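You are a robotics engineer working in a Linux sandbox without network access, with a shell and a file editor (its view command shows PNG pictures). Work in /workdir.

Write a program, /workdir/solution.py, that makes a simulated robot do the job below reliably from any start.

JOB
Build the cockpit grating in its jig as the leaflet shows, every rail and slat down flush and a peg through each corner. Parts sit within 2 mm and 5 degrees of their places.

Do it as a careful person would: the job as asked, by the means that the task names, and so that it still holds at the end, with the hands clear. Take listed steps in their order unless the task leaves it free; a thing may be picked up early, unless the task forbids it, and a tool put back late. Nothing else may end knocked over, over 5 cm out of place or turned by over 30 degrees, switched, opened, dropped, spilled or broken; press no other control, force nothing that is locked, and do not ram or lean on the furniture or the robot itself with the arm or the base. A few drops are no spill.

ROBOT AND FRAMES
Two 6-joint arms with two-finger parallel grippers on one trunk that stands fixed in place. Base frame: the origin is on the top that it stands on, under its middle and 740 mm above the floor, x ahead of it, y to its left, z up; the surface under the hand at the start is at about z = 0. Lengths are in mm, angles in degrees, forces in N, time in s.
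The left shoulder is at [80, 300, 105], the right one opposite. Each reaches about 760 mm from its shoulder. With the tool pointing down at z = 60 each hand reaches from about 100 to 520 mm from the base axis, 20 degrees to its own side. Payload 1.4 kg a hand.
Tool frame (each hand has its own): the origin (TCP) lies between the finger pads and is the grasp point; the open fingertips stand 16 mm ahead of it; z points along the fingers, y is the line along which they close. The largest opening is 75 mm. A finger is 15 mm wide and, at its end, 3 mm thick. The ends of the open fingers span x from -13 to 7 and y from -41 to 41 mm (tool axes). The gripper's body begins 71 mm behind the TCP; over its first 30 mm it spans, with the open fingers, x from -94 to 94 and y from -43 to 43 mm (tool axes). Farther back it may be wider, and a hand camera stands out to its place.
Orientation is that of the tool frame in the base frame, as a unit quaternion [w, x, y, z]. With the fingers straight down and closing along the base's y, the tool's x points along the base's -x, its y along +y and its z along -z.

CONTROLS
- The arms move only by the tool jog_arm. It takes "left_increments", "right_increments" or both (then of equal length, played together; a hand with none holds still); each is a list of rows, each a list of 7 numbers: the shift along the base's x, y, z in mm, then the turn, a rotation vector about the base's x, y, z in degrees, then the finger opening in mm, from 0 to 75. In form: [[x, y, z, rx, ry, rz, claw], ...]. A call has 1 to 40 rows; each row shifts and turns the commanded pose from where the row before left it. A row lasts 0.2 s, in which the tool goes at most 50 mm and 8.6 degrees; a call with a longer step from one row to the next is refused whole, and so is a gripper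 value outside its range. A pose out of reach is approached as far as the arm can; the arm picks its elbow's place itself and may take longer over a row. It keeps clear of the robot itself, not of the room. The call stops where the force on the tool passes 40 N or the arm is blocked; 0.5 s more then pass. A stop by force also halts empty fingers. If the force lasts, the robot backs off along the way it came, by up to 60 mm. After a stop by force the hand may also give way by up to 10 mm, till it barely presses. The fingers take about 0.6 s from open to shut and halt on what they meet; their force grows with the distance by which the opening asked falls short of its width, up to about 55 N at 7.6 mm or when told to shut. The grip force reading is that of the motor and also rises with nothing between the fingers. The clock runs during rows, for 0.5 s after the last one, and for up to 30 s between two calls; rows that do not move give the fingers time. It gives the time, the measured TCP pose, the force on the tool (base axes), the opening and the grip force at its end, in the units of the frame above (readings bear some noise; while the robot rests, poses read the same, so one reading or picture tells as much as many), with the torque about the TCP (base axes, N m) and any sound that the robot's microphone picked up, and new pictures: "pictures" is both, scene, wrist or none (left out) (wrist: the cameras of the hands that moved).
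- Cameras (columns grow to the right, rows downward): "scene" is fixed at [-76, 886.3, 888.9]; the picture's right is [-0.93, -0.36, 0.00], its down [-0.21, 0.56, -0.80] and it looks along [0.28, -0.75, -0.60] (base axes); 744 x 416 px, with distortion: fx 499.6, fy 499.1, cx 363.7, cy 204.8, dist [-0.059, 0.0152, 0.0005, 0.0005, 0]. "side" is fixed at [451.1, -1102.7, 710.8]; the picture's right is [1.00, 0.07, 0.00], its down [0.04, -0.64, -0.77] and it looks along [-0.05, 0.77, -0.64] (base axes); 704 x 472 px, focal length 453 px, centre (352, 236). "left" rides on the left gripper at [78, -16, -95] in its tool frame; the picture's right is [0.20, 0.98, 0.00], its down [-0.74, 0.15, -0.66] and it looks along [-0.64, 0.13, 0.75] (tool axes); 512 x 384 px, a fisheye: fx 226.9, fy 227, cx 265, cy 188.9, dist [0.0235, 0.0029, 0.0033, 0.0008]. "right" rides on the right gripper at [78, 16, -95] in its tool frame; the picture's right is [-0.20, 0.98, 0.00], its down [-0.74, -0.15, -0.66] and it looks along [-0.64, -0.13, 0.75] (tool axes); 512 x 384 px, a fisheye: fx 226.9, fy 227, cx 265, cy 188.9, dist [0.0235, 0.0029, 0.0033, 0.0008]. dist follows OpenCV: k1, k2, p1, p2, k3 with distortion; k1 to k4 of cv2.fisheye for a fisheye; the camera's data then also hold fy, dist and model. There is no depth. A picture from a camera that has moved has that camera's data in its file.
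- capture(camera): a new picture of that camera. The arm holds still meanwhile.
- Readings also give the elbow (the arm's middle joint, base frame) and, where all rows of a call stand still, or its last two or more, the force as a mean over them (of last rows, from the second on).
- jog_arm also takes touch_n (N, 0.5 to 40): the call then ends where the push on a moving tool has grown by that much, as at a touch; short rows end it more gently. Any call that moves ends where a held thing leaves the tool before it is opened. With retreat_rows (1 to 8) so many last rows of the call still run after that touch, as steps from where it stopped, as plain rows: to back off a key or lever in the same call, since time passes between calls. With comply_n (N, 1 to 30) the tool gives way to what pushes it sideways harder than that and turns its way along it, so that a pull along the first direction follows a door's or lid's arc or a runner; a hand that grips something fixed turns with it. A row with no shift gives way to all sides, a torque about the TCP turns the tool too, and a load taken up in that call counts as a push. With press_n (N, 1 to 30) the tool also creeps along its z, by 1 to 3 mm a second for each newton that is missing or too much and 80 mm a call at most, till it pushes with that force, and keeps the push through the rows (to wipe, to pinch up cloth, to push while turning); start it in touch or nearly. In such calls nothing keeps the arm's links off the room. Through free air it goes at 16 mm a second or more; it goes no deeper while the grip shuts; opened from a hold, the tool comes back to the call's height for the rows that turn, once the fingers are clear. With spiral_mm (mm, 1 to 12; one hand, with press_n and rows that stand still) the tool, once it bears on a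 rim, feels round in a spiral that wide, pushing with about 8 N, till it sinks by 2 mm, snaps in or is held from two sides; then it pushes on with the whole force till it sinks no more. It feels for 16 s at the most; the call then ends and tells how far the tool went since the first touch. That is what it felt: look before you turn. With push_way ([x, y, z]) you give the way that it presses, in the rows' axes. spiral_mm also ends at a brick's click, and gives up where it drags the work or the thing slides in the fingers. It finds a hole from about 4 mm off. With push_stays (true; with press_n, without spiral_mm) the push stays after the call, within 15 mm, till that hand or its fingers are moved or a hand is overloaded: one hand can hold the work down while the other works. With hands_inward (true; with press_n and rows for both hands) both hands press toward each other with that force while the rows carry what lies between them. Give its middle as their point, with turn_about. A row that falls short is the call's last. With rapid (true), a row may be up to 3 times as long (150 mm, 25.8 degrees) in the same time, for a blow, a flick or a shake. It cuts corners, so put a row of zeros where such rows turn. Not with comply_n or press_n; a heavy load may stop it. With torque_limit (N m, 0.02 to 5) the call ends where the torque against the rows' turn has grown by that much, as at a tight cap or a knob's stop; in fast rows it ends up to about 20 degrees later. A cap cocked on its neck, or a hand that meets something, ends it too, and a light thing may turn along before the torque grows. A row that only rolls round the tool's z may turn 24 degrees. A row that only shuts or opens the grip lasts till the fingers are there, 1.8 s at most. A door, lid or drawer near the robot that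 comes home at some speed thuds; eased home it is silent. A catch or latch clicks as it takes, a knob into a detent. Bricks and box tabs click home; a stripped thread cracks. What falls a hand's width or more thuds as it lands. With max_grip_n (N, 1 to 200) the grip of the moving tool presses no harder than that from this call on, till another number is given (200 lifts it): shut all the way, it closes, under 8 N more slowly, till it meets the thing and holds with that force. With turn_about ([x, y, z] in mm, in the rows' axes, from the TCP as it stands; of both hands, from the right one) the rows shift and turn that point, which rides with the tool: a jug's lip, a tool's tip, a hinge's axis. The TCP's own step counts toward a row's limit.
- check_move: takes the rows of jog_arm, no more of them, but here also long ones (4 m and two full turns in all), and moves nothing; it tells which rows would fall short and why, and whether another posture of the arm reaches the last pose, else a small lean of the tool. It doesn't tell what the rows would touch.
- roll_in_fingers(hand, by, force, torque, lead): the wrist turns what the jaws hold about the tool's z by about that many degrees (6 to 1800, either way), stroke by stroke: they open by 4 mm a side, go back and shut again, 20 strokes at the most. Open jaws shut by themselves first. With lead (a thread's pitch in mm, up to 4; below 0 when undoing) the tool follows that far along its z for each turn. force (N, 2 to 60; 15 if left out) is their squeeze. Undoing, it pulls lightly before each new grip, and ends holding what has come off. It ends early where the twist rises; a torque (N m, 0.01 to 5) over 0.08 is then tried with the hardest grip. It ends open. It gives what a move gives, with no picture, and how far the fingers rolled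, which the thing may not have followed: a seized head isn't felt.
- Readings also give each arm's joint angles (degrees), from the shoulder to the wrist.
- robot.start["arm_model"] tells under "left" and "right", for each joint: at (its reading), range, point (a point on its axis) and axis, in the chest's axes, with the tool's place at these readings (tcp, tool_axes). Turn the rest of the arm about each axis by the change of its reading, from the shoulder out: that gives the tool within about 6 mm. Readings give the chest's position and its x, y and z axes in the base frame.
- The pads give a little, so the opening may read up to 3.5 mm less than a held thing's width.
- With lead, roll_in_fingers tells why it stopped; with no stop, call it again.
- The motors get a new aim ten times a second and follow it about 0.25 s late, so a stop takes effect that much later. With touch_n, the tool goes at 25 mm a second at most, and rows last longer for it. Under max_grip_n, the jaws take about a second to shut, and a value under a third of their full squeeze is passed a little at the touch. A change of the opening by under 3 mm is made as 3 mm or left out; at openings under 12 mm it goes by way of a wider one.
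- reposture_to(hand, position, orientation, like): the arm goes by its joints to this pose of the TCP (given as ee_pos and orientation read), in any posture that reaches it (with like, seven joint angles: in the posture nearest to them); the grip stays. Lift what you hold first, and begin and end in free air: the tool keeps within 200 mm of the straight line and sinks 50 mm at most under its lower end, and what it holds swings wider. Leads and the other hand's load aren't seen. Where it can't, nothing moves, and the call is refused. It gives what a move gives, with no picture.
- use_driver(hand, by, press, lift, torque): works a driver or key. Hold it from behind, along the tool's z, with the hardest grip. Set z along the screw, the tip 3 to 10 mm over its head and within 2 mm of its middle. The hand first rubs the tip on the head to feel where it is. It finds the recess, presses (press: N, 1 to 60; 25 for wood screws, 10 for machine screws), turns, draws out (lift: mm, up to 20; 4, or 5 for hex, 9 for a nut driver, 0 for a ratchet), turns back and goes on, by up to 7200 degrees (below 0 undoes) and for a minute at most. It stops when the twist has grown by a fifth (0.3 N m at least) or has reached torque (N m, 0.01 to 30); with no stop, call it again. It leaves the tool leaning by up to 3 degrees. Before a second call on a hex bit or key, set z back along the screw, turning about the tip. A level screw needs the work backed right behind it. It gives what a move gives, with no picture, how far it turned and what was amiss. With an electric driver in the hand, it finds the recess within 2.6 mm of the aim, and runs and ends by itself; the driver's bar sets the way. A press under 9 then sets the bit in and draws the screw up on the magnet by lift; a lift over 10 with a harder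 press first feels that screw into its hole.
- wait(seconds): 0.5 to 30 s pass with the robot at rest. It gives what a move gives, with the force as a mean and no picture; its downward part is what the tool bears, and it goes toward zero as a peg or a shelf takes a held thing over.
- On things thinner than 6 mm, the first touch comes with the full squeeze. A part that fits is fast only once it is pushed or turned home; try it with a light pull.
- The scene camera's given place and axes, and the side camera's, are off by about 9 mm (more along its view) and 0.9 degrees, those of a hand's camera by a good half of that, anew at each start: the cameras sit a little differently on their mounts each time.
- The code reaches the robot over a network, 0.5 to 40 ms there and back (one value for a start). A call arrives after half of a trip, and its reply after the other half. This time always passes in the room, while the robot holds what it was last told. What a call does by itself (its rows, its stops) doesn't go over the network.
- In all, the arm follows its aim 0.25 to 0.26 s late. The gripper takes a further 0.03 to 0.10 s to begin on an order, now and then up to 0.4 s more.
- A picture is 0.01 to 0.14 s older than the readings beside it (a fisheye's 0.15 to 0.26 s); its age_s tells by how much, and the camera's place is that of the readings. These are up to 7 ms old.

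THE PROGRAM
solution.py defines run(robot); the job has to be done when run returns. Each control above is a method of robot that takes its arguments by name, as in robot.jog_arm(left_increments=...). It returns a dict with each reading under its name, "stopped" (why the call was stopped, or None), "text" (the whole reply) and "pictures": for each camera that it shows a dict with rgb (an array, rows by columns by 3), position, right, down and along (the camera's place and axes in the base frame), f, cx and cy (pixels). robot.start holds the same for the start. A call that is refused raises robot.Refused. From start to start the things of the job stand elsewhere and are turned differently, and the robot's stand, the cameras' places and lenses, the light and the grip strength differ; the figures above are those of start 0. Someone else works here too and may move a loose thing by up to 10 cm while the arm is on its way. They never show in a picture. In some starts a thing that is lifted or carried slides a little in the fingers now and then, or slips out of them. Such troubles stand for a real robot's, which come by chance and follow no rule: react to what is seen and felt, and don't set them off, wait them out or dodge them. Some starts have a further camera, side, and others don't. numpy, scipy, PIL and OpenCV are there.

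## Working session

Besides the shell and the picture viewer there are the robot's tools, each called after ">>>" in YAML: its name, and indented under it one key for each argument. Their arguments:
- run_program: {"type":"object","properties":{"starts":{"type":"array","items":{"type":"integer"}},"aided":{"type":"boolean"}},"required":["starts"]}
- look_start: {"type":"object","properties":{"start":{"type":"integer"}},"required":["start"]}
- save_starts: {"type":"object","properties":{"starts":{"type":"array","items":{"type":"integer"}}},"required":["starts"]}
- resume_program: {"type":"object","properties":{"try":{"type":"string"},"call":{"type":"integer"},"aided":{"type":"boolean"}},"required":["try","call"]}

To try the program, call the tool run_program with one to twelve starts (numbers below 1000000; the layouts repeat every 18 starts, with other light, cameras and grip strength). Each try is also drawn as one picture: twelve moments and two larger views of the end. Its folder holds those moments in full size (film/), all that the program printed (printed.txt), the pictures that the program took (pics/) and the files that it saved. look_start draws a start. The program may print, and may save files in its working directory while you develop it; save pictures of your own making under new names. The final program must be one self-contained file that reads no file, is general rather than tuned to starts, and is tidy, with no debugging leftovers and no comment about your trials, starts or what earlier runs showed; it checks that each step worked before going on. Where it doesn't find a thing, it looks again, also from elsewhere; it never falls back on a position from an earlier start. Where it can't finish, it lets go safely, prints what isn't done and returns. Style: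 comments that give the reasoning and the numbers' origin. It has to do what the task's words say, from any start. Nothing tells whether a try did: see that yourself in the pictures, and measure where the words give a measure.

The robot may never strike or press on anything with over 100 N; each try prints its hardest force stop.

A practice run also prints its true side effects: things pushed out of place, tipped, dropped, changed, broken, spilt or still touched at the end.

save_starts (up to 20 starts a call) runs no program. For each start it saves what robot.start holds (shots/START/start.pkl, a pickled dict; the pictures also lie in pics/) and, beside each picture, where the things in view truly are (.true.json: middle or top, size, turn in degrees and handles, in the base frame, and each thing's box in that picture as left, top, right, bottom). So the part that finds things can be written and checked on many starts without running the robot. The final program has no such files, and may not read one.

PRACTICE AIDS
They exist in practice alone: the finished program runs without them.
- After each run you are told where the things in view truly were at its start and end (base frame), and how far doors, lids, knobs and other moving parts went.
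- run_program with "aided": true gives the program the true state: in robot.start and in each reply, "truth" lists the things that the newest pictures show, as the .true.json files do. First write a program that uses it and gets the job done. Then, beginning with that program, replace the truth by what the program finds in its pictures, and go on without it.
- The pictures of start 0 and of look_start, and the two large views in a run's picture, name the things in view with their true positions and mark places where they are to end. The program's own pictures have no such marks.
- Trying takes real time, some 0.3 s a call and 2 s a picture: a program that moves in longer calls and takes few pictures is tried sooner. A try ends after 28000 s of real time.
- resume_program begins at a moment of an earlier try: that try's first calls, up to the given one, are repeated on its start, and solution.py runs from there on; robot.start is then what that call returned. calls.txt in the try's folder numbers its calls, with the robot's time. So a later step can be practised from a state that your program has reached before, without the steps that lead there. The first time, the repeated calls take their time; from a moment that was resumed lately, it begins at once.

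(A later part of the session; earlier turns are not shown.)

```bash
cd /workdir; cat src/30_vision.py src/40_scene.py
```

```text
# ---------------------------------------------------------------- fitting shapes to pictures

class Lens:
    """A hand camera's fisheye."""

    def __init__(self, picture):
        self.focal = np.array([picture["f"], picture.get("fy", picture["f"])])
        self.centre = np.array([picture["cx"], picture["cy"]])
        self.series = np.r_[picture["dist"][3::-1], 1]

    def project(self, points):
        r = np.hypot(points[..., 0], points[..., 1]) + 1e-9
        t = np.arctan2(r, points[..., 2])
        return points[..., :2] * (t * np.polyval(self.series, t * t) / r)[..., None] * self.focal + self.centre

    def rays(self, pixels):
        a = (pixels - self.centre) / self.focal
        t = r = np.hypot(a[..., 0], a[..., 1]) + 1e-9
        for _ in range(5):
            t = r / np.polyval(self.series, t * t)
        return np.concatenate([a * (np.sin(t) / r)[..., None], np.cos(t)[..., None]], -1)


def sample(image, pixels):
    pixels = pixels.astype(np.float32)
    return cv2.remap(image, pixels[..., 0], pixels[..., 1], cv2.INTER_LINEAR, borderMode=cv2.BORDER_REPLICATE)


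def look_up(image, pixels):
    """As `sample`, for a list of any length."""
    padded = np.pad(pixels, ((0, 1000 - len(pixels) % 1000), (0, 0)))
    return sample(image, padded.reshape(-1, 1000, 2)).ravel()[:len(pixels)]


def tones(rgb):
    """Log brightness and two log colour ratios: steps in them don't depend on light or colour cast."""
    r, g, b = np.moveaxis(np.log(rgb + 8.0), -1, 0)
    return np.stack([(r + g + b) / 3, 1.5 * (r - g), 1.5 * (g - b)], -1)


def ramp(values, zero, one):
    return np.clip((values - zero) / (one - zero), 0, 1)


def cast(things, eye, rays):
    """For each ray the distance to what it meets, that face's place in the palette and the thing's index."""
    depth = np.where(rays[:, 2] < -1e-6, -eye[2] / np.minimum(rays[:, 2], -1e-6), 1e5)
    colour, owner = np.zeros(len(rays), int), np.full(len(rays), -1)
    for k, thing in enumerate(things):
        R, offset = thing.T[:3, :3], thing.centre - eye
        gap = offset @ offset - thing.radius ** 2
        near = np.flatnonzero(rays @ offset > np.sqrt(gap)) if gap > 0 else np.arange(len(rays))
        if len(near):
            hit, t, normal, material = thing.shape.cast((eye - thing.T[:3, 3]) @ R, rays[near] @ R)
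            hit = near[hit]
            # A thing believed to lie a little under the bench's top still covers it.
            front = t < depth[hit] + 8 * (owner[hit] < 0)
            hit, normal = hit[front], normal[front] @ R.T
            side = np.round(np.arctan2(normal[:, 1], normal[:, 0]) / (np.pi / 2)).astype(int) % 4
            face = np.where(normal[:, 2] > 0.5, 0, np.where(normal.any(1), 1 + side, 5))
            depth[hit], colour[hit], owner[hit] = t[front], material[front] * len(SHADES) + face, k
    return depth, colour, owner


def gripper_mask(lens, mount, opening, size):
    """The pixels that a hand's own fingers and body cover."""
    mask = np.zeros(size, np.uint8)

    def cover(corners):
        corners = np.array(corners, float)
        fine = corners[:, None, None] + (corners[None, :, None] - corners[:, None, None]) * np.linspace(0, 1, 5)[:, None]
        pixels = lens.project(apply(inverse(mount), fine.reshape(-1, 3)))
        cv2.fillConvexPoly(mask, cv2.convexHull(pixels.round().astype(np.int32)), 1)

    for side, k in itertools.product((-1, 1), range(len(FINGER) - 1)):
        cover([(x, side * (opening / 2 + y), z) for z, x0, x1, t in FINGER[k:k + 2] for x in (x0, x1) for y in (0, t)])
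    cover(list(itertools.product((2, -100), (-54, 54), (-58, -85))))
    cover(list(itertools.product((-10, -80), (-32, 32), (-85, -260))))
    return cv2.dilate(mask, np.ones((3, 3), np.uint8)) > 0


class Edges:
    """Points on the things' edges and, along each one's normal, the places where a picture matches it."""

    def choose(self, expected, tolerance):
        """Each point's best match near the expected shift: its shift, weight (0 to 1) and error."""
        weight = self.score * np.exp(-0.5 * ((self.shifts - expected[:, None]) / tolerance[:, None]) ** 2)
        best = np.arange(len(weight)), weight.argmax(1)
        return self.shifts[best], weight[best], self.errors[best]

    def agreement(self, thing):
        """The share of a thing's edges that the picture confirms, and how many there were to see."""
        own = (self.owner == self.things.index(thing)) & self.telling if thing in self.things else np.zeros(0, bool)
        return (float(self.weight[own].mean()), int(own.sum())) if own.any() else (0.0, 0)


class View:
    """A hand camera's picture, the arm's readings with it, and the pose the camera is believed to have."""
    ACROSS = np.arange(-3.75, 4, 0.5)                                  # a profile's pixels across an edge
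    WINDOW = np.exp(-0.5 * (np.arange(-3.5, 3.6, 0.5) / 2.2) ** 2)
    BLUR = 2.0                                                         # the cameras' blur, in half pixels
    CLOSE = 1.5                                                        # the reach of the last, finest pass

    def __init__(self, picture, calibration, q, way, opening):
        self.rgb, self.lens = picture["rgb"], Lens(picture)
        self.calibration, self.q, self.way, self.opening = calibration, q, way, opening
        self.palette, self.edges = PALETTE, None
        self.reset()

    def reset(self):
        """Take the camera's pose, and what its own hand hides, from the calibration as it stands."""
        self.T = self.calibration.camera(self.q, self.way)
        self.hidden = gripper_mask(self.lens, self.calibration.mount(), self.opening, self.rgb.shape[:2])
        v, u = np.indices(self.hidden.shape)
        # The fisheye's picture ends in a circle of about 262 pixels.
        usable = ~self.hidden & (np.hypot(u - self.lens.centre[0], v - self.lens.centre[1]) < 258)
        usable = np.pad(usable[2:-2, 2:-2], 2).astype(np.uint8)
        self.free = cv2.distanceTransform(usable, cv2.DIST_L2, 3)

    def stuff(self):
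        """For each pixel how much it looks like bench, any wood, teak, pale wood and paper (0 to 255).

        The fingers are neutral grey, which takes out the colour cast. Against them the two colour
        ratios sum to -0.35 on the bench, 0.5 on pale wood and 1.0 on teak, and pale wood has the
        second above the first by 0.16.
        """
        tone = tones(cv2.GaussianBlur(self.rgb.astype(np.float32), (0, 0), 0.6))
        light, a, b = np.moveaxis(tone, -1, 0)
        grey = np.median(tone[self.hidden & (light > 2.8) & (light < 4.5)], axis=0)
        warmth, yellow = a + b - grey[1] - grey[2], cv2.blur(b - a - grey[2] + grey[1], (3, 3))
        bench, wood, teak = ramp(warmth, -0.08, -0.22), ramp(warmth, 0.03, 0.42), ramp(warmth, 0.6, 0.85)
        pale = wood * ramp(yellow, 0.05, 0.12) * (1 - teak)
        paper = (1 - bench) * ramp(warmth, 0.35, 0.2) * ramp(light - grey[0], 0.65, 0.95)
        paper = cv2.morphologyEx(paper, cv2.MORPH_CLOSE, np.ones((25, 25), np.uint8))
        return (np.stack([bench, wood, teak, pale, paper]) * 255).astype(np.uint8)

    @property
    def eye(self):
        return self.T[:3, 3]

    def project(self, points):
        return self.lens.project((points - self.eye) @ self.T[:3, :3])

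    def rays(self, pixels):
        return self.lens.rays(pixels) @ self.T[:3, :3].T

    def margin(self, pixels):
        """How many pixels these places lie from anything that can't be used."""
        u, v = np.moveaxis(pixels.round().astype(int), -1, 0)
        return self.free[v.clip(0, self.free.shape[0] - 1), u.clip(0, self.free.shape[1] - 1)]

    def sight_of(self, thing):
        """How well the view can show a thing: the share of it in the picture, over its distance squared."""
        points = apply(thing.T, thing.shape.skin())
        return np.mean((self.margin(self.project(points)) > 3) * 300 ** 2 / ((points - self.eye) ** 2).sum(1))

    def visible_edges(self, targets, things):
        found = [[], [], [], []]
        for k, thing in enumerate(targets):
            points, tangents, setback = thing.shape.edges(apply(inverse(thing.T), self.eye))
            R = thing.T[:3, :3]
            for column, part in zip(found, (apply(thing.T, points), tangents @ R.T, setback @ R.T, [k] * len(points))):
                column.append(part)
        points, tangents, setback, owner = map(np.concatenate, found)
        pixels, distance = self.project(points), np.linalg.norm(points - self.eye, axis=1)
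        seen = self.margin(pixels) > 3
        seen[seen] = cast(things, self.eye, unit(points[seen] - self.eye))[0] > distance[seen] - 1 - 9 * (points[seen, 2] < 0)
        slopes = np.stack([self.project(points + 0.01 * e) - pixels for e in np.eye(3)], -1) / 0.01
        along = np.einsum("nij,nj->ni", slopes, tangents)
        # Edges seen end-on say nothing; of the rest one per 2.5 pixels and direction is enough.
        seen &= np.linalg.norm(along, axis=1) * distance > 0.3 * self.lens.focal[0]
        direction = np.round(np.arctan2(along[:, 1], along[:, 0]) / (np.pi / 3)) % 3
        cell = np.where(seen, np.c_[pixels // 2.5, direction].astype(int) @ [3000, 3, 1], -1)
        keep = np.unique(cell, return_index=True)[1]
        keep = keep[seen[keep]]
        e = Edges()
        e.things, e.points, e.owner, e.uv, e.along = list(targets), points[keep], owner[keep], pixels[keep], unit(along[keep])
        e.normal = e.along[:, ::-1] * [-1, 1]
        e.slope = np.einsum("ni,nij->nj", e.normal, slopes[keep])
        e.setback = (e.slope * setback[keep]).sum(1)
        return e

    def measure(self, e, things, reach):
        """Draw the profile expected across each edge and look for it within `reach` pixels."""
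        def line(steps):
            return e.uv[:, None] + e.normal[:, None] * steps[:, None]

        e.reach = reach
        e.colours = cast(things, self.eye, self.rays(line(self.ACROSS).reshape(-1, 2)))[1].reshape(len(e.uv), -1)
        pixels = line(np.arange(-3.75 - reach, 4 + reach, 0.5))
        image = self.rgb.astype(np.float32)
        profile = sum(sample(image, pixels + a * e.along[:, None]) for a in (-1.2, 0, 1.2)) / 3
        e.profile = gaussian_filter1d(profile, 1.0, axis=1, mode="nearest")
        seen = np.diff(tones(e.profile), axis=1)
        paint = self.palette[e.colours]
        if reach <= self.CLOSE:
            # Soft shadows bias a match, so once the edge is found each side takes the colour it shows.
            half, skip = len(self.ACROSS) // 2, int(2 * reach)
            for side in (1, -1):
                colours = e.colours[:, ::side][:, :half]
                run = np.cumprod(colours == colours[:, :1], axis=1) > 0
                shown = e.profile[:, ::side][:, skip + 1:skip + 3].mean(1, keepdims=True)
                np.copyto(paint[:, ::side][:, :half], shown, where=(run & run[:, 5:6])[..., None])
        drawn = np.diff(tones(gaussian_filter1d(paint, self.BLUR, axis=1, mode="nearest")), axis=1)

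        size = len(self.WINDOW)
        product = np.einsum("nscu,nuc->ns", sliding_window_view(seen, size, axis=1), drawn * self.WINDOW[:, None])
        seen_power = sliding_window_view((seen * seen).sum(2), size, axis=1) @ self.WINDOW
        drawn_power = ((drawn * drawn).sum(2) @ self.WINDOW + 1e-9)[:, None]
        # 4e-4 is the power that grain alone gives a profile.
        likeness = product / np.sqrt(drawn_power * (seen_power + 4e-4))
        steps = np.arange(-reach, reach + 0.1, 0.5)
        likeness[self.margin(line(steps)) < 2.5] = 0
        e.telling = drawn_power[:, 0] > 1e-3
        a, b, c = likeness[:, :-2], likeness[:, 1:-1], likeness[:, 2:]
        peak = (b >= a) & (b > c) & (b > 0.5) & e.telling[:, None]
        gain = np.maximum(product / drawn_power, 1e-3)[:, 1:-1]
        e.shifts = steps[1:-1] + peak * 0.25 * (a - c) / np.minimum(a - 2 * b + c, -1e-6) - e.setback[:, None]
        e.score = peak * np.clip((b - 0.45) / 0.45, 0, 1) * np.minimum(1, np.minimum(1.7 * gain, 2.5 / gain))
        e.errors = np.sqrt(0.3 ** 2 + 5e-4 / np.minimum(drawn_power, seen_power[:, 1:-1] + 1e-6))

    def learn_colours(self, e, shifts):
        """Fit the palette to the matched profiles, since the faces' shades depend on the light."""
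        good = np.flatnonzero(e.weight > 0.3)
        if len(good) < 20:
            return
        first = np.round((shifts + e.setback + e.reach)[good] * 2).astype(int).clip(0, int(4 * e.reach))
        seen = e.profile[good[:, None], first[:, None] + np.arange(len(self.ACROSS))][:, 2:-2].reshape(-1, 3)
        mix = gaussian_filter1d(np.eye(len(PALETTE), dtype=np.float32)[e.colours[good]], self.BLUR, axis=1, mode="nearest")
        mix = mix[:, 2:-2].reshape(-1, len(PALETTE))
        usual = PALETTE * seen.mean(0) / (mix @ PALETTE).mean(0)
        self.palette = np.maximum(np.linalg.solve(mix.T @ mix + 8 * np.eye(len(usual)), mix.T @ seen + 8 * usual), 5)

    def best_fit(self, targets, covariance, things, riders=(), tries=1):
        """Fit from the believed poses and from others that are likely too, and keep the best."""
        items = [self, *targets]
        before, fits = [item.T for item in items], []
        draws = np.random.default_rng(0).normal(size=(tries, len(covariance))) @ np.linalg.cholesky(covariance).T
        draws[:2] = 0
        for k, start in enumerate(draws):
            edges = self.fit(targets, covariance, things, riders, start, 1.2 if k else 2.5)
            if edges:
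                fits.append((edges.support, edges, [item.T for item in items]))
            for item, T in zip(items, before):
                item.T = T
        _, edges, after = max(fits, key=lambda fit: fit[0], default=(0, None, before))
        for item, T in zip(items, after):
            item.T = T
        return edges

    def fit(self, targets, covariance, things, riders, start, deviations):
        """Move the camera and the targets till their edges match the picture.

        `covariance` is that of the twists of camera and targets, in this order; the edges are
        sought within so many of its deviations at first. Riders move along with the camera. Returns the edges, with
        the twists and their new covariance, or None if nothing is in view.
        """
        def advance(twists):
            middles = [self.eye] + [thing.centre for thing in targets]
            moves = [motion(twist, middle) for twist, middle in zip(twists.reshape(-1, 6), middles)]
            for item, move in zip([self, *targets], moves):
                item.T = (moves[0] @ move if item in riders else move) @ item.T

        prior = np.linalg.inv(covariance)
        total, reach = start.copy(), None
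        advance(start)
        while reach != self.CLOSE:
            e = self.visible_edges(targets, things)
            if len(e.points) < 4:
                return None
            J = np.zeros((len(e.points), len(prior)))
            J[:, :6] = -np.c_[np.cross(e.points - self.eye, e.slope), e.slope]
            for k, thing in enumerate(targets):
                own = e.owner == k
                J[own, 6 * k + 6:6 * k + 12] = np.c_[np.cross(e.points[own] - thing.centre, e.slope[own]), e.slope[own]]
                if thing in riders:
                    J[own, :6] = 0
            if reach is None:
                variance = ((J @ covariance) * J).sum(1)
                counts = np.bincount(e.owner, minlength=len(targets))
                far = np.clip(deviations * np.sqrt(np.bincount(e.owner, variance, len(targets)) / (counts + 1)), 4, 28)
                reach = np.ceil(far.max())
            else:
                reach = max(np.floor(0.6 * reach), 2.5) if reach > 2.5 else self.CLOSE
            self.measure(e, things, reach)
            step, limit = np.zeros(len(prior)), np.minimum(reach, far[e.owner])
            for tolerance in np.geomspace(np.maximum(0.6 * limit, 1), np.maximum(0.15 * limit, 0.8), 7):
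                shifts, e.weight, errors = e.choose(J @ step, tolerance)
                # Neighbouring points err alike, so six of them count as one.
                weights = e.weight / (errors ** 2 + (0.25 * tolerance) ** 2) / 6
                information = (J.T * weights) @ J + prior
                step = np.linalg.solve(information, J.T @ (weights * shifts) - prior @ total)
            total += step
            advance(step)
            if reach > self.CLOSE:
                edges = e
                if reach <= 5:
                    self.learn_colours(e, shifts)
        edges.twists, edges.covariance = total, np.linalg.inv(information)
        edges.support = (edges.weight[edges.telling] - 0.3).sum() - total @ prior @ total / 2
        return edges


def find_fingertips(pictures, lens, mount, opening):
    """The pixels of both fingertips, or None.

    The fingers are dark and stay put in the picture, so the brightest of several
    pictures shows them as two clean wedges.
    """
    bright = np.max([cv2.GaussianBlur(rgb.max(2).astype(np.float32), (0, 0), 0.6) for rgb in pictures], axis=0)
    ahead, aside = np.meshgrid(np.arange(-34, 34, 0.25), np.arange(-30, 30, 0.25), indexing="ij")
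    tips = []
    for side in (-1, 1):
        points = (np.array([FINGER_APEX, FINGER_APEX + [0, 1.8, -16]]) + [0, opening / 2, 0]) * [1, side, 1]
        tip, root = lens.project(apply(inverse(mount), points))
        axis = unit(tip - root)
        pixels = tip + ahead[..., None] * axis + aside[..., None] * axis[::-1] * [-1, 1]
        patch = sample(bright, pixels)
        dark, light = np.percentile(patch[:20], 12), np.percentile(patch[-100:], 30)
        labels = cv2.connectedComponents((patch < (dark + light) / 2).astype(np.uint8))[1]
        if light < 1.4 * dark or not labels[:8].any():
            return None
        wedge = labels == np.bincount(labels[:8][labels[:8] > 0]).argmax()
        end = np.flatnonzero(wedge.any(1))[-1]
        # A fingertip is under 12 pixels wide.
        if not 10 < end < len(wedge) - 8 or wedge[end - 8].sum() > 48:
            return None
        tips.append(pixels[end - 8:end - 3][wedge[end - 8:end - 3]].mean(0) + 1.5 * axis)
    return np.array(tips)
# ---------------------------------------------------------------- what is believed about the bench

class Load:
    """A part in a hand: its pose in the frame of the hand's camera, and that pose's covariance."""

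    def __init__(self, thing, mount, hold, width):
        self.thing, self.grasp, self.width = thing, inverse(mount) @ hold, width
        self.doubt = np.diag(spread(1.0, 0.8) ** 2)
        # Between flat pads it can pivot, and slide two ways.
        moves = [inverse(mount) @ motion(twist, TIP) @ hold for twist in np.diag(spread([0, 7, 0], [6, 0, 3]))]
        slides = np.array([twist_between(self.grasp, T, apply(self.grasp, thing.middle)) for T in moves])
        self.slide = slides.T @ slides

    def enter(self, view, doubt):
        """Put the part where the view should show it, and give this covariance in the base's axes."""
        self.thing.T = view.T @ self.grasp
        turn = np.kron(np.eye(2), view.T[:3, :3])
        return turn @ doubt @ turn.T

    def learn(self, view, covariance):
        turn = np.kron(np.eye(2), view.T[:3, :3])
        self.grasp, self.doubt = inverse(view.T) @ self.thing.T, turn.T @ covariance @ turn

    def follow_slide(self, view, things):
        """Take it that the part has slid in the fingers if that explains the picture clearly better."""
        self.doubt = self.doubt + np.diag(spread(0.15, 0.15) ** 2) + self.slide / 400
        still, slid = (view.best_fit([self.thing], block_diag(1e-12 * np.eye(6), self.enter(view, doubt)),
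                                     [*things, self.thing], [self.thing], tries)
                       for doubt, tries in ((self.doubt, 1), (self.doubt + self.slide, 6)))
        if slid and slid.support > (1.1 * max(still.support, 0) + 1 if still else 0):
            self.learn(view, 4 * slid.covariance[6:, 6:])


class Scene:
    """One Kalman filter over both arms' calibrations and the poses of all things at rest."""
    # What the calibration leaves unexplained in a camera's pose, anew in each picture.
    JITTER = spread(0.12, 0.4)

    def __init__(self):
        self.calibrations = {hand: Calibration(hand) for hand in HANDS}
        self.things, self.bench = [], None
        self.P = np.diag(np.tile(Calibration.SPREAD, len(HANDS)) ** 2)

    def span(self, item):
        """Where a hand's or a thing's unknowns stand in the state."""
        size = len(Calibration.SPREAD)
        if item in HANDS:
            return np.arange(size) + size * HANDS.index(item)
        return np.arange(6) + size * len(HANDS) + 6 * self.things.index(item)

    def add(self, thing, doubt):
        self.things.append(thing)
        self.P = np.pad(self.P, (0, 6))
        self.loosen(thing, doubt)
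        return thing

    def remove(self, thing):
        self.P = np.delete(np.delete(self.P, self.span(thing), 0), self.span(thing), 1)
        self.things.remove(thing)

    def loosen(self, thing, doubt):
        """Allow that the thing has moved by about this much."""
        self.P[self.span(thing), self.span(thing)] += doubt ** 2

    def tie(self, thing, anchor, doubt):
        """Take it that the thing is where it is believed to be, relative to another, within this much."""
        ride = np.eye(len(self.P))
        lever = np.block([[np.eye(3), np.zeros((3, 3))], [np.cross(np.eye(3), thing.centre - anchor.centre).T, np.eye(3)]])
        ride[self.span(thing)] = lever @ ride[self.span(anchor)]
        self.P = ride @ self.P @ ride.T
        self.loosen(thing, doubt)

    def doubt(self, thing):
        return np.sqrt(np.diag(self.P)[self.span(thing)])

    def of_kind(self, *kinds):
        return [thing for thing in self.things if thing.kind in kinds]

    @property
    def jig(self):
        return next(iter(self.of_kind(JIG)), None)

    def absent(self, kind):
        return KIT[kind] - len(self.of_kind(kind))

    def step(self, change):
        for hand, calibration in self.calibrations.items():
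            calibration.values += change[self.span(hand)]
        for thing in self.things:
            thing.T = motion(change[self.span(thing)], thing.centre) @ thing.T

    def measure(self, H, miss, noise):
        """The plain Kalman update for H @ state = miss."""
        gain = np.linalg.solve(H @ self.P @ H.T + np.diag(noise ** 2), H @ self.P).T
        self.step(gain @ miss)
        self.P -= gain @ H @ self.P
        self.P = (self.P + self.P.T) / 2

    def learn_mount(self, hand, lens, tips, opening):
        """The fingertips' pixels tie the camera to the fingers."""
        calibration = self.calibrations[hand]
        points = (FINGER_APEX + [0, opening / 2, 0]) * [[1, -1, 1], [1, 1, 1]]

        def pixels(values):
            return lens.project(apply(inverse(calibration.mount(values)), points)).ravel()

        H = np.zeros((4, len(self.P)))
        steps = Calibration.SPREAD * 1e-3
        H[:, self.span(hand)] = np.array([pixels(calibration.values + step) - pixels(calibration.values)
                                          for step in np.diag(steps)]).T / steps
        self.measure(H, tips.ravel() - pixels(calibration.values), np.full(4, 0.7))

    def slopes(self, view, targets):
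        """How the twists of the view's camera and of the targets follow from the state."""
        H = np.zeros((6 + 6 * len(targets), len(self.P)))
        H[:6, self.span(view.calibration.hand)] = view.calibration.camera_slopes(view.q, view.way)
        for k, thing in enumerate(targets):
            H[np.arange(6) + 6 * k + 6, self.span(thing)] = 1
        return H

    def place_roughly(self, view, thing, T, noise):
        """Learn that the view, with its pose as it stands, shows the thing about at T."""
        H = self.slopes(view, [thing])
        carried = np.r_[H[:3], H[3:6] + np.cross(H[:3].T, thing.centre - view.eye).T]
        self.measure(H[6:] - carried, twist_between(thing.T, T, thing.centre), noise)

    def observe(self, view, load=None, tries=1, slack=1.0):
        """Fit a view, the load of its hand included, and learn from it if it bears the belief out."""
        view.reset()
        if load:
            load.follow_slide(view, self.things)
        targets = [thing for thing in self.things if view.sight_of(thing) > 0.02]
        riders = [load.thing] if load else []
        H = self.slopes(view, targets)
        prior = H @ self.P @ H.T
        prior[:6, :6] += np.diag((slack * self.JITTER) ** 2)
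        n, joint = len(prior), prior
        if load:
            joint = block_diag(prior, load.enter(view, load.doubt))
        before = [thing.T for thing in targets]
        view.edges = view.best_fit(targets + riders, joint, self.things + riders, riders, tries) if len(joint) > 6 else None
        for thing, T in zip(targets, before):
            thing.T = T
        if view.edges and view.edges.support > 0:
            gain = np.linalg.solve(prior, H @ self.P).T
            self.step(gain @ view.edges.twists[:n])
            self.P -= gain @ (prior - view.edges.covariance[:n, :n]) @ gain.T
            self.P = (self.P + self.P.T) / 2
            if load:
                load.learn(view, view.edges.covariance[n:, n:])
            return True
        return False
```

```bash
cd /workdir; cat src/45_search.py src/50_arm.py
```

```text
# ---------------------------------------------------------------- finding things

IS_BENCH, IS_WOOD, IS_TEAK, IS_PALE, IS_PAPER = range(5)


class Chart:
    """A grid over all of the bench that the arms can reach."""
    LOW, HIGH = np.array([-250.0, -1150]), np.array([1000.0, 1150])

    def __init__(self, cell):
        self.cell, self.size = cell, tuple(((self.HIGH - self.LOW) / cell).astype(int))

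    def xy(self):
        return self.LOW + self.cell * np.moveaxis(np.indices(self.size), 0, -1)

    def index(self, points):
        cells = np.nan_to_num((points[..., :2] - self.LOW) / self.cell + 0.5).astype(int)
        return cells[..., 0].clip(0, self.size[0] - 1), cells[..., 1].clip(0, self.size[1] - 1)

    def fill(self, image, points, value):
        """Set the cells under the convex hull of these points."""
        corners = ((points[:, :2] - self.LOW) / self.cell * 16)[:, ::-1].round().astype(np.int32)
        return cv2.fillConvexPoly(image, cv2.convexHull(corners), float(value), shift=4)

    def outline(self, points):
        return self.fill(np.zeros(self.size, np.uint8), points, 1) > 0

    def grow(self, image, by):
        size = 2 * round(by / self.cell) + 1
        disc = cv2.getStructuringElement(cv2.MORPH_ELLIPSE, (size, size))
        return cv2.dilate(image.astype(np.float32), disc).astype(image.dtype)

    def paint(self, views, stuff, heights, screens=()):
        """For each cell how much it looks like this stuff at all of these heights; 0.5 where unseen.

        What stands upright covers its cell at each height, whereas its slanted image beside the cell
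        doesn't. Near views from above count most. Screens are tall things that hide the bench.
        """
        total, weights = np.zeros(self.size), np.zeros(self.size)
        for view in views:
            near = np.nonzero(np.hypot(*np.moveaxis(self.xy - view.eye[:2], -1, 0)) < 1.9 * view.eye[2])
            value, weight = 1.0, 1.0
            for z in heights:
                points = np.c_[self.xy[near], np.full(len(near[0]), z)]
                pixels = view.project(points)
                value = np.minimum(value, look_up(view.stuff[stuff], pixels) / 255)
                weight = weight * ramp(view.margin(pixels), 2, 6)
            distance = np.linalg.norm(points - view.eye, axis=1)
            if screens:
                weight *= cast(screens, view.eye, (points - view.eye) / distance[:, None])[2] < 0
            weight *= (view.eye[2] / distance) ** 3 * (350 / distance) ** 2
            total[near] += weight * value
            weights[near] += weight
        return (total + 0.5e-3) / (weights + 1e-3)

    def match(self, layers, centres, template, angles):
        """Lay a template on each centre at each angle; the best score (0 to 1) of each, and its pose.

        A template's rows are x, y, layer and weight, which is negative where the layer is to be empty.
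        """
        cells = np.flatnonzero(centres)
        weights = (template[:, 3] / np.abs(template[:, 3]).sum()).astype(np.float32)
        flat = np.array(layers, np.float32).ravel() - 0.5
        scores = np.zeros((len(angles), len(cells)))
        for row, angle in zip(scores, angles):
            steps = (template[:, :2] @ rot_z(angle)[:2, :2].T / self.cell).round()
            offsets = (steps @ [self.size[1], 1] + template[:, 2] * centres.size).astype(int)
            row += 0.5 + flat.take(cells[:, None] + offsets, mode="clip") @ weights
        places = np.c_[self.xy.reshape(-1, 2)[cells], 0 * cells]
        return scores.max(0), pose(rot_z(angles[scores.argmax(0)]), places)


def group(xs, ys, weight, layer=0):
    """Rows of a template that share this weight."""
    points = np.array(list(itertools.product(xs, ys)), float)
    return np.c_[points, np.tile([layer, weight / len(points)], (len(points), 1))]


def oblong(length, width, gap):
    """The template of an oblong whose edges are tested `gap` inside and outside."""
    x, y, both = length / 2, width / 2, np.array([-1, 1])
    along, across = np.linspace(gap - x, x - gap, 14), np.linspace(gap - y, y - gap, 3)
    return np.concatenate([group(along, across, 0.3), group(along, both * (y + gap), -0.3),
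                           *(group(both * (x + k * gap), across, -np.sign(k) * 0.1) for k in (-2.5, -1, 1, 2.5))])


def disc(radius):
    ring = Dowel.ring(np.arange(8) * np.pi / 4)[:, :2]
    return np.concatenate([np.c_[ring * radius * share, np.tile([0, weight], (8, 1))]
                           for share, weight in ((0, 0.5), (0.45, 1), (1.7, -1.2))])


def sight_jig(view):
    """How well one view shows the jig's board, and where it seems to lie."""
    chart = Chart(8.0)
    board = chart.paint([view], IS_PALE, [BOARD_TOP])
    centres = cv2.blur(board, (15, 15)) > 0.6
    if not centres.any():
        return 0.0, None
    scores, poses = chart.match([board], centres, oblong(*2 * SHAPES[JIG].hi[:2], 16), np.arange(-90, 90, 3) * DEG)
    return scores.max(), poses[scores.argmax()]


def align_jig(view, T):
    """Tilt and shift the jig till its board covers the pale pixels, by breeding from the best draws.

    An uncalibrated camera is some degrees off, too far for the edges to be told from their neighbours'.
    """
    v, u = (k * 5 for k in np.nonzero(view.free[::5, ::5] > 3))
    rays = view.rays(np.c_[u, v])

    def inside(poses, rays):
        """How far within the board's outline each ray meets its plane."""
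        eye, rays = apply(inverse(poses), view.eye)[..., None, :], rays @ poses[..., :3, :3]
        at = eye + rays * (BOARD_TOP - eye[..., 2:]) / np.minimum(rays[..., 2:], -1e-3)
        return (SHAPES[JIG].hi[:2] - np.abs(at[..., :2])).min(-1)

    near = np.abs(inside(T, rays)) < 60
    pale = view.stuff[IS_PALE][v[near], u[near]] / 255 - 0.4
    rng = np.random.default_rng(0)
    scale = spread(5, [20, 20, 25])
    mean, covariance = np.zeros(6), np.diag(scale ** 2)
    for _ in range(14):
        draws = rng.multivariate_normal(mean, covariance, 300)
        poses = T @ pose(rot_x(draws[:, 0]) @ rot_y(draws[:, 1]) @ rot_z(draws[:, 2]), draws[:, 3:])
        best = np.argsort(((draws / scale) ** 2).sum(1) - ramp(inside(poses, rays[near]), -5, 5) @ pale)[:45]
        covariance = (draws[best] - mean).T @ (draws[best] - mean) / len(best)
        mean = draws[best].mean(0)
    return poses[best[0]]


ON_THE_BENCH = spread([0.03, 0.03, 2.5], [3, 3, 0.1])
# The pictures bear out 0.7 to 1 of the edges of a thing that is there, and up to 0.45 of one that isn't.
SURE = 0.55


def calibrate_on_jig(scene, views):
    """Find the jig and, from it, both arms' errors."""
    sightings = [sight_jig(view) for view in views]
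    for k in np.argsort([-score for score, _ in sightings]):
        view, (score, T) = views[k], sightings[k]
        if score < 0.72:
            break
        T = align_jig(view, T)
        trial = Thing(JIG, T)
        if confirm(scene, [view], trial, spread(1.5, [4, 4, 10])) < 0.5:
            continue
        if not scene.jig:
            scene.add(Thing(JIG, pose(rot_z(heading(T)), T[:3, 3] * [1, 1, 0])), ON_THE_BENCH * [1, 1, 10, 30, 30, 1])
        jig = scene.jig
        seen = inverse(view.T) @ trial.T @ pose(rot_z(np.pi * (trial.T[:3, 0] @ jig.T[:3, 0] < 0)))
        for _ in range(2):
            view.reset()
            scene.place_roughly(view, jig, view.T @ seen, spread(2.0, 8.0))
        scene.observe(view, tries=2)


def confirm(scene, views, thing, doubt):
    """Fit a supposed thing to the views that show it best; the share of its edges that they bear out."""
    covariance, matched, count = np.diag(doubt ** 2), 0.0, 0
    others = [other for other in scene.things if other.kind != JIG or thing.kind != JIG]
    for view in sorted(views, key=lambda view: -view.sight_of(thing))[:3]:
        T = view.T
        edges = view.best_fit([thing], block_diag(np.diag(spread(0.1, 0.7) ** 2), covariance), [*others, thing])
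        view.T = T
        if edges:
            covariance = edges.covariance[6:, 6:]
            share, n = edges.agreement(thing)
            matched, count = matched + share * n, count + n
    return matched / (count + 5)


def find_leaflet(scene, views):
    """The card leans back, so its template has a row of points on each of several levels."""
    chart, levels = Chart(8.0), np.array([12, 60, 110, 160])
    layers = [chart.paint(views, IS_PAPER, [z]) for z in levels] + [chart.paint(views, IS_BENCH, [0])]
    half, back = SHAPES[LEAFLET].hi[1], levels * LEAFLET_LEAN[0, 2] / LEAFLET_LEAN[2, 2]
    along, beside = np.linspace(15 - half, half - 15, 12), np.array([-20 - half, 20 + half])
    template = np.concatenate([group([x], ys, weight, k) for k, x in enumerate(back)
                               for ys, weight in ((along, 1), (beside, -0.7))]
                              + [group([-12], along, 1, len(levels)), group([12], along, -1, len(levels))])
    centres = (layers[0] > 0.5) & chart.grow(layers[-1] > 0.6, 30)
    if centres.any():
        scores, poses = chart.match(layers, centres, template, np.arange(0, 360, 3) * DEG)
        leaflet = Thing(LEAFLET, poses[scores.argmax()] @ LEAFLET_LEAN)
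        if scores.max() > 0.68:
            confirm(scene, views, leaflet, spread([0.4, 0.4, 2], [6, 6, 1]))
            scene.add(leaflet, spread(0.4, [3, 3, 1]))


def find_bench(scene, views):
    """The outline of the blue patch round the jig. The benches next to it hold wooden things too."""
    chart = Chart(8.0)
    blue = (chart.paint(views, IS_BENCH, [0], scene.of_kind(LEAFLET)) > 0.7) | chart.outline(scene.jig.corners)
    blue = ~chart.grow(~blue, 8)
    _, labels, stats, _ = cv2.connectedComponentsWithStats(blue.astype(np.uint8))
    largest = labels == 1 + stats[1:, cv2.CC_STAT_AREA].argmax()
    scene.bench = cv2.convexHull(chart.xy[largest].astype(np.float32))[:, 0]


def hole_is_dark(views, rack, x):
    """An empty hole shows under half of the brightness of the wood beside it, a peg in it more."""
    points, trial = apply(rack.T, np.array([[x, 0, 20], [x - 14, 0, 20], [x + 14, 0, 20]])), Thing(PEG, rack.T @ shift(x))
    ratios, weights = [0.0], [0.05]
    for view in views:
        hole, *beside = look_up(view.rgb[..., 1], view.project(points)).astype(float)
        ratios.append(min(1, hole / max(*beside, 1)))
        weights.append(view.sight_of(trial) ** 3 * (view.margin(view.project(points)).min() > 3))
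    return np.average(ratios, weights=weights) < 0.55


def find_parts(scene, views):
    """Look for the things of the kit that are absent, in what the known ones leave unexplained.

    Returns the places where something wooden seems to be that couldn't be made out.
    """
    chart, screens, unclear = Chart(2.5), scene.of_kind(LEAFLET), []
    board, bench = chart.outline(scene.jig.corners), chart.outline(scene.bench)
    stops = np.any([chart.outline(apply(scene.jig.T, box_corners(lo, hi)))
                    for lo, hi in zip(SHAPES[JIG].los[1:], SHAPES[JIG].his[1:])], axis=0)

    def candidates(kinds, heights, least):
        """Score, kind, size, place and the resting poses of that size, for all that matches a template."""
        layer = np.where(board, chart.paint(views, IS_TEAK, np.add(heights, BOARD_TOP)),
                         chart.paint(views, IS_WOOD, heights, screens))
        known = chart.grow(np.any([stops, ~bench] + [chart.outline(thing.corners) for thing in scene.things
                                                     if thing.kind != JIG], axis=0), 3)
        layer[known] = np.minimum(layer[known], 0.4)
        centres = (layer > 0.55) & ~known
        for kind in kinds if centres.any() else ():
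            rests = resting_poses(kind)[:1] if max(heights) > BAR_HEIGHT else resting_poses(kind)[kind == PEG:]
            sizes = [tuple(np.ptp(Thing(kind, T).corners, axis=0)[:2].round()) for T in rests]
            for size in set(sizes):
                template = oblong(*size, 4.0 if size[1] > 15 else 3.0) if size[0] > size[1] else disc(size[0] / 2)
                scores, poses = chart.match([layer], centres, template, np.arange(0, 180, 2.5) * DEG)
                poses[:, 2, 3] = BOARD_TOP * board[centres]
                options = [T for T, own in zip(rests, sizes) if own == size]
                yield from ((score, kind, size, T, options) for score, T in zip(scores, poses) if score > least)

    def search(kinds, heights, least, doubt):
        kinds = [kind for kind in kinds if scene.absent(kind)]
        found = sorted(candidates(kinds, heights, least), key=lambda entry: -entry[0]) if kinds else []
        while found:
            # All kinds and postures that explain this patch about as well are rivals for it.
            best, kind, _, T, options = found[0]
            patch, rivals = chart.grow(chart.outline(Thing(kind, T @ options[0]).corners), 5), {}
            here = [patch[chart.index(entry[3][:3, 3])] for entry in found]
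            for score, kind, size, T, options in itertools.compress(found, here):
                if score > best - 0.05:
                    rivals.setdefault((kind, size), [Thing(kind, T @ rest) for rest in options])
            trials = sum(rivals.values(), [])
            shares = [confirm(scene, views, trial, doubt) + 0.04 * (trial.T[2, 2] > 0.9) for trial in trials]
            winner, sure = trials[np.argmax(shares)], max(shares) > SURE
            if sure:
                scene.add(winner, ON_THE_BENCH)
            else:
                unclear.append(winner.centre)
            found = [entry for entry, inside in zip(found, here)
                     if scene.absent(entry[1]) and not (inside and (sure or entry[1:3] in rivals))]

    search((*BARS, RACK), (5, 15), 0.75, ON_THE_BENCH)
    for rack, x in itertools.product(scene.of_kind(RACK), RACK_HOLES):
        peg = Thing(PEG, rack.T @ shift(x, 0, RACK_FLOOR))
        if scene.absent(PEG) and all(other.distance(peg.centre[None]) > 3 for other in scene.of_kind(PEG)):
            if not hole_is_dark(views, rack, x):
                scene.add(peg, ON_THE_BENCH)
    search([PEG], (7, 17, 27), 0.68, 2 * ON_THE_BENCH)
    search([PEG], (6,), 0.75, ON_THE_BENCH * [1, 1, 4, 1, 1, 1])
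    return [place for place in unclear if min(thing.distance(place[None]) for thing in scene.things) > 5]
# ---------------------------------------------------------------- driving an arm

class Mishap(Exception):
    """A step didn't go as planned; the job goes on from what is then seen."""


class Arm:
    """One arm: what it was told, what it reads and what it holds.

    The joints are springs with dry friction. A joint that moves trails its `aim` by its
    friction, and sags under the load. The `sag`, and the `drag` by which the friction is more than usual, are learnt on the way.
    """
    PLAY = 0.12 * DEG                                              # a joint's smallest useful step
    STIFFNESS = np.array([80, 80, 80, 10, 10, 10]) * 1e3           # N mm a radian, from pressing on the jig

    def __init__(self, robot, calibration):
        self.robot, self.calibration, self.hand = robot, calibration, calibration.hand
        self.reply = robot.start
        self.q = read_joints(self.reply, self.hand)
        self.aim, self.way, self.sag, self.drag = self.q.copy(), np.zeros(6), np.zeros(6), np.zeros(6)
        self.claw, self.load = min(self.opening, 75.0), None
        # By how much the last picture showed the hand to be off its calibrated pose; it holds nearby.
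        self.drift = np.eye(4)

    @property
    def opening(self):
        return self.reply[self.hand + "_grip_width"]

    @property
    def tool(self):
        return self.drift @ self.calibration.tool(self.q, self.way)

    @property
    def hold(self):
        """The load's pose in the tool frame."""
        return self.calibration.mount() @ self.load.grasp

    def joints(self, T):
        """The readings at this tool pose, once the backlash is taken up on the way there."""
        T = inverse(self.drift) @ T
        step = self.calibration.joints(T, self.way) - self.q
        return self.calibration.joints(T, np.where(np.abs(step) > self.PLAY, np.sign(step), self.way))

    def friction(self, q):
        """How far each joint trails a slow aim; the shoulder's friction grows with the torque on it."""
        torque = abs(self.calibration.gravity_torque(q)[0] + Calibration.MEAN_TORQUE[0])
        return np.maximum(np.array([0.18, 0.17 + 0.056 * torque, 0.42, 0.3, 0.28, 0.25]) * DEG + self.drag, 0.05 * DEG)

    def play(self, aims, claw=None):
        """Run a row for each of these commanded joint angles."""
        if not np.isfinite(aims).all():
            raise Mishap("a pose is out of reach")
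        self.claw = self.claw if claw is None else float(claw)
        chain = [self.aim]
        for aim in np.clip(aims, JOINT_MIN - 1.5 * DEG, JOINT_MAX + 1.5 * DEG):
            chain += list(np.linspace(chain[-1], aim, 2 + int(self.length([chain[-1], aim], 46, 8)[0]))[1:])
        for first in range(0, len(chain) - 1, 40):
            chunk = chain[first:first + 41]
            rows = [[*twist[3:].tolist(), *(twist[:3] / DEG).tolist(), self.claw] for twist in self.twists(chunk)]
            self.reply = self.robot.jog_arm(**{self.hand + "_increments": rows})
            self.follow_backlash(chunk, read_joints(self.reply, self.hand))
            cut_short = self.reply["stopped"] or re.search("out of reach|would meet", self.reply["text"])
            # After a stop the robot goes on from where it is.
            self.aim = self.q.copy() if cut_short else chunk[-1]
            if self.load and self.opening < self.load.width - 5:
                raise Mishap(f"the {self.load.thing.kind} slipped out")
            if cut_short:
                raise Mishap("the arm was stopped")

    def twists(self, points):
        poses = forward(self.hand, np.array(points))
        return np.array([twist_between(a, b, a[:3, 3]) for a, b in zip(poses, poses[1:])])

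    def length(self, points, stride, turn):
        """How many rows of so many millimetres and degrees each step between these joint angles takes."""
        return (np.linalg.norm(self.twists(points).reshape(-1, 2, 3), axis=2) / [turn * DEG, stride]).max(1)

    def follow_backlash(self, aims, end):
        """Note the sense in which each joint moved last on its way to `end`."""
        trail, slack = [self.q], 1.8 * self.friction(end)
        for aim in aims[1:-1]:
            trail.append(np.clip(trail[-1], aim - self.sag - slack, aim - self.sag + slack))
        for step in np.diff([*trail, end], axis=0):
            self.way = np.clip(self.way + step / self.PLAY, -1, 1)
        self.q = end

    def paced(self, points, stride):
        """Joint angles along a polyline, one for each row, eased at both ends."""
        points = np.array([self.q, *points])
        fine = np.concatenate([np.linspace(a, b, 8, endpoint=False) for a, b in zip(points, points[1:])] + [points[-1:]])
        along = np.r_[0, np.cumsum(self.length(fine, stride, min(6.5, stride / 3)) + 1e-9)]
        pace = np.r_[0.4, np.ones(max(0, int(along[-1] - 0.5))), 0.75, 0.35]
        return np.array([np.interp(np.cumsum(pace) / pace.sum() * along[-1], along, joint) for joint in fine.T]).T

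    def follow(self, points, stride=38.0, claw=None):
        """Go along a polyline of joint angles through free air, with each aim ahead by the friction."""
        if not np.isfinite(points).all():
            raise Mishap("a pose is out of reach")
        aims, q, sense, lead = [], self.q, np.zeros(6), self.aim - self.q
        for goal in self.paced(points, stride):
            sense = np.where(np.abs(goal - q) > self.PLAY, np.sign(goal - q), sense)
            q = np.where(sense * (goal - q) > 0, goal, q)
            aims.append(q + np.where(sense, self.sag + self.friction(goal) * sense, lead))
        self.play(aims, claw)
        # A third of a miss is put down to each of sag, friction, and stick and slip.
        lesson = np.clip(q - self.q, -DEG, DEG) / 3
        self.sag += np.abs(sense) * lesson
        self.drag = 0.9 * self.drag + sense * lesson

    def glide(self, T, stride=12.0, within=np.inf):
        """Go straight to a tool pose, and correct till the fingertips are within so many millimetres of it."""
        start = self.tool
        self.follow([self.joints(blend(start, T, share)) for share in (1 / 3, 2 / 3, 1)], stride)
        for _ in range(3):
            if self.miss(T) > within:
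                self.follow([self.joints(T)], stride)

    def miss(self, T):
        """How far the fingertips, or the corners of the load, are from where they would be at this tool pose."""
        points = apply(self.hold, self.load.thing.box) if self.load else TIP[None]
        return np.linalg.norm(apply(self.tool, points) - apply(T, points), axis=1).max()

    def strain(self, q, point, force):
        """What to add to an aim so that the hand, staying at q, pushes with this force at this point."""
        frames = links(self.hand, q)
        point = apply(frames[-1] @ inverse(self.calibration.tool(q)), point)
        return np.array([T[:3, axis] @ np.cross(point - T[:3, 3], force)
                         for T, axis in zip(frames, (2, 1, 1, 1, 0, 2))]) / self.STIFFNESS

    def work(self, steps):
        """Go through steps in touch with something: each a tool pose, a point, the force there, and its rows."""
        aims, last, lead = [self.aim], self.q, self.aim - self.q - self.sag
        for T, point, force, rows in steps:
            q = self.joints(T)
            strain = self.strain(q, point, force)
            # The lead over a joint's friction changes sides as far as the joint is to move or push the other way.
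            friction = self.friction(q)
            lead = np.clip(lead + 3 * (q - last + strain), -friction, friction)
            aims += list(np.linspace(aims[-1], q + self.sag + lead + strain, rows + 1)[1:])
            last = q
        self.play(aims[1:])

    def relax(self):
        """Stop pushing."""
        self.play(np.linspace(self.aim, self.q + self.sag, 3)[1:])

    def grip(self, claw):
        self.play([self.aim], claw)

    def raised(self, T, height):
        """This tool pose lifted, and leant outward as little as the arm's reach demands."""
        tip = apply(T, TIP)
        axis = unit(np.cross(tip - ARM_BASE[self.hand], [0, 0, 1]))
        poses = np.array([shift(z=height) @ motion(np.r_[axis * lean * DEG, 0, 0, 0], tip) @ T for lean in range(40)])
        return poses[np.argmax(np.minimum(joint_room(self.joints(poses)), DEG))]

    def view(self):
        picture = self.robot.capture(camera=self.hand)["pictures"][self.hand]
        return View(picture, self.calibration, self.q, self.way, self.opening)
```

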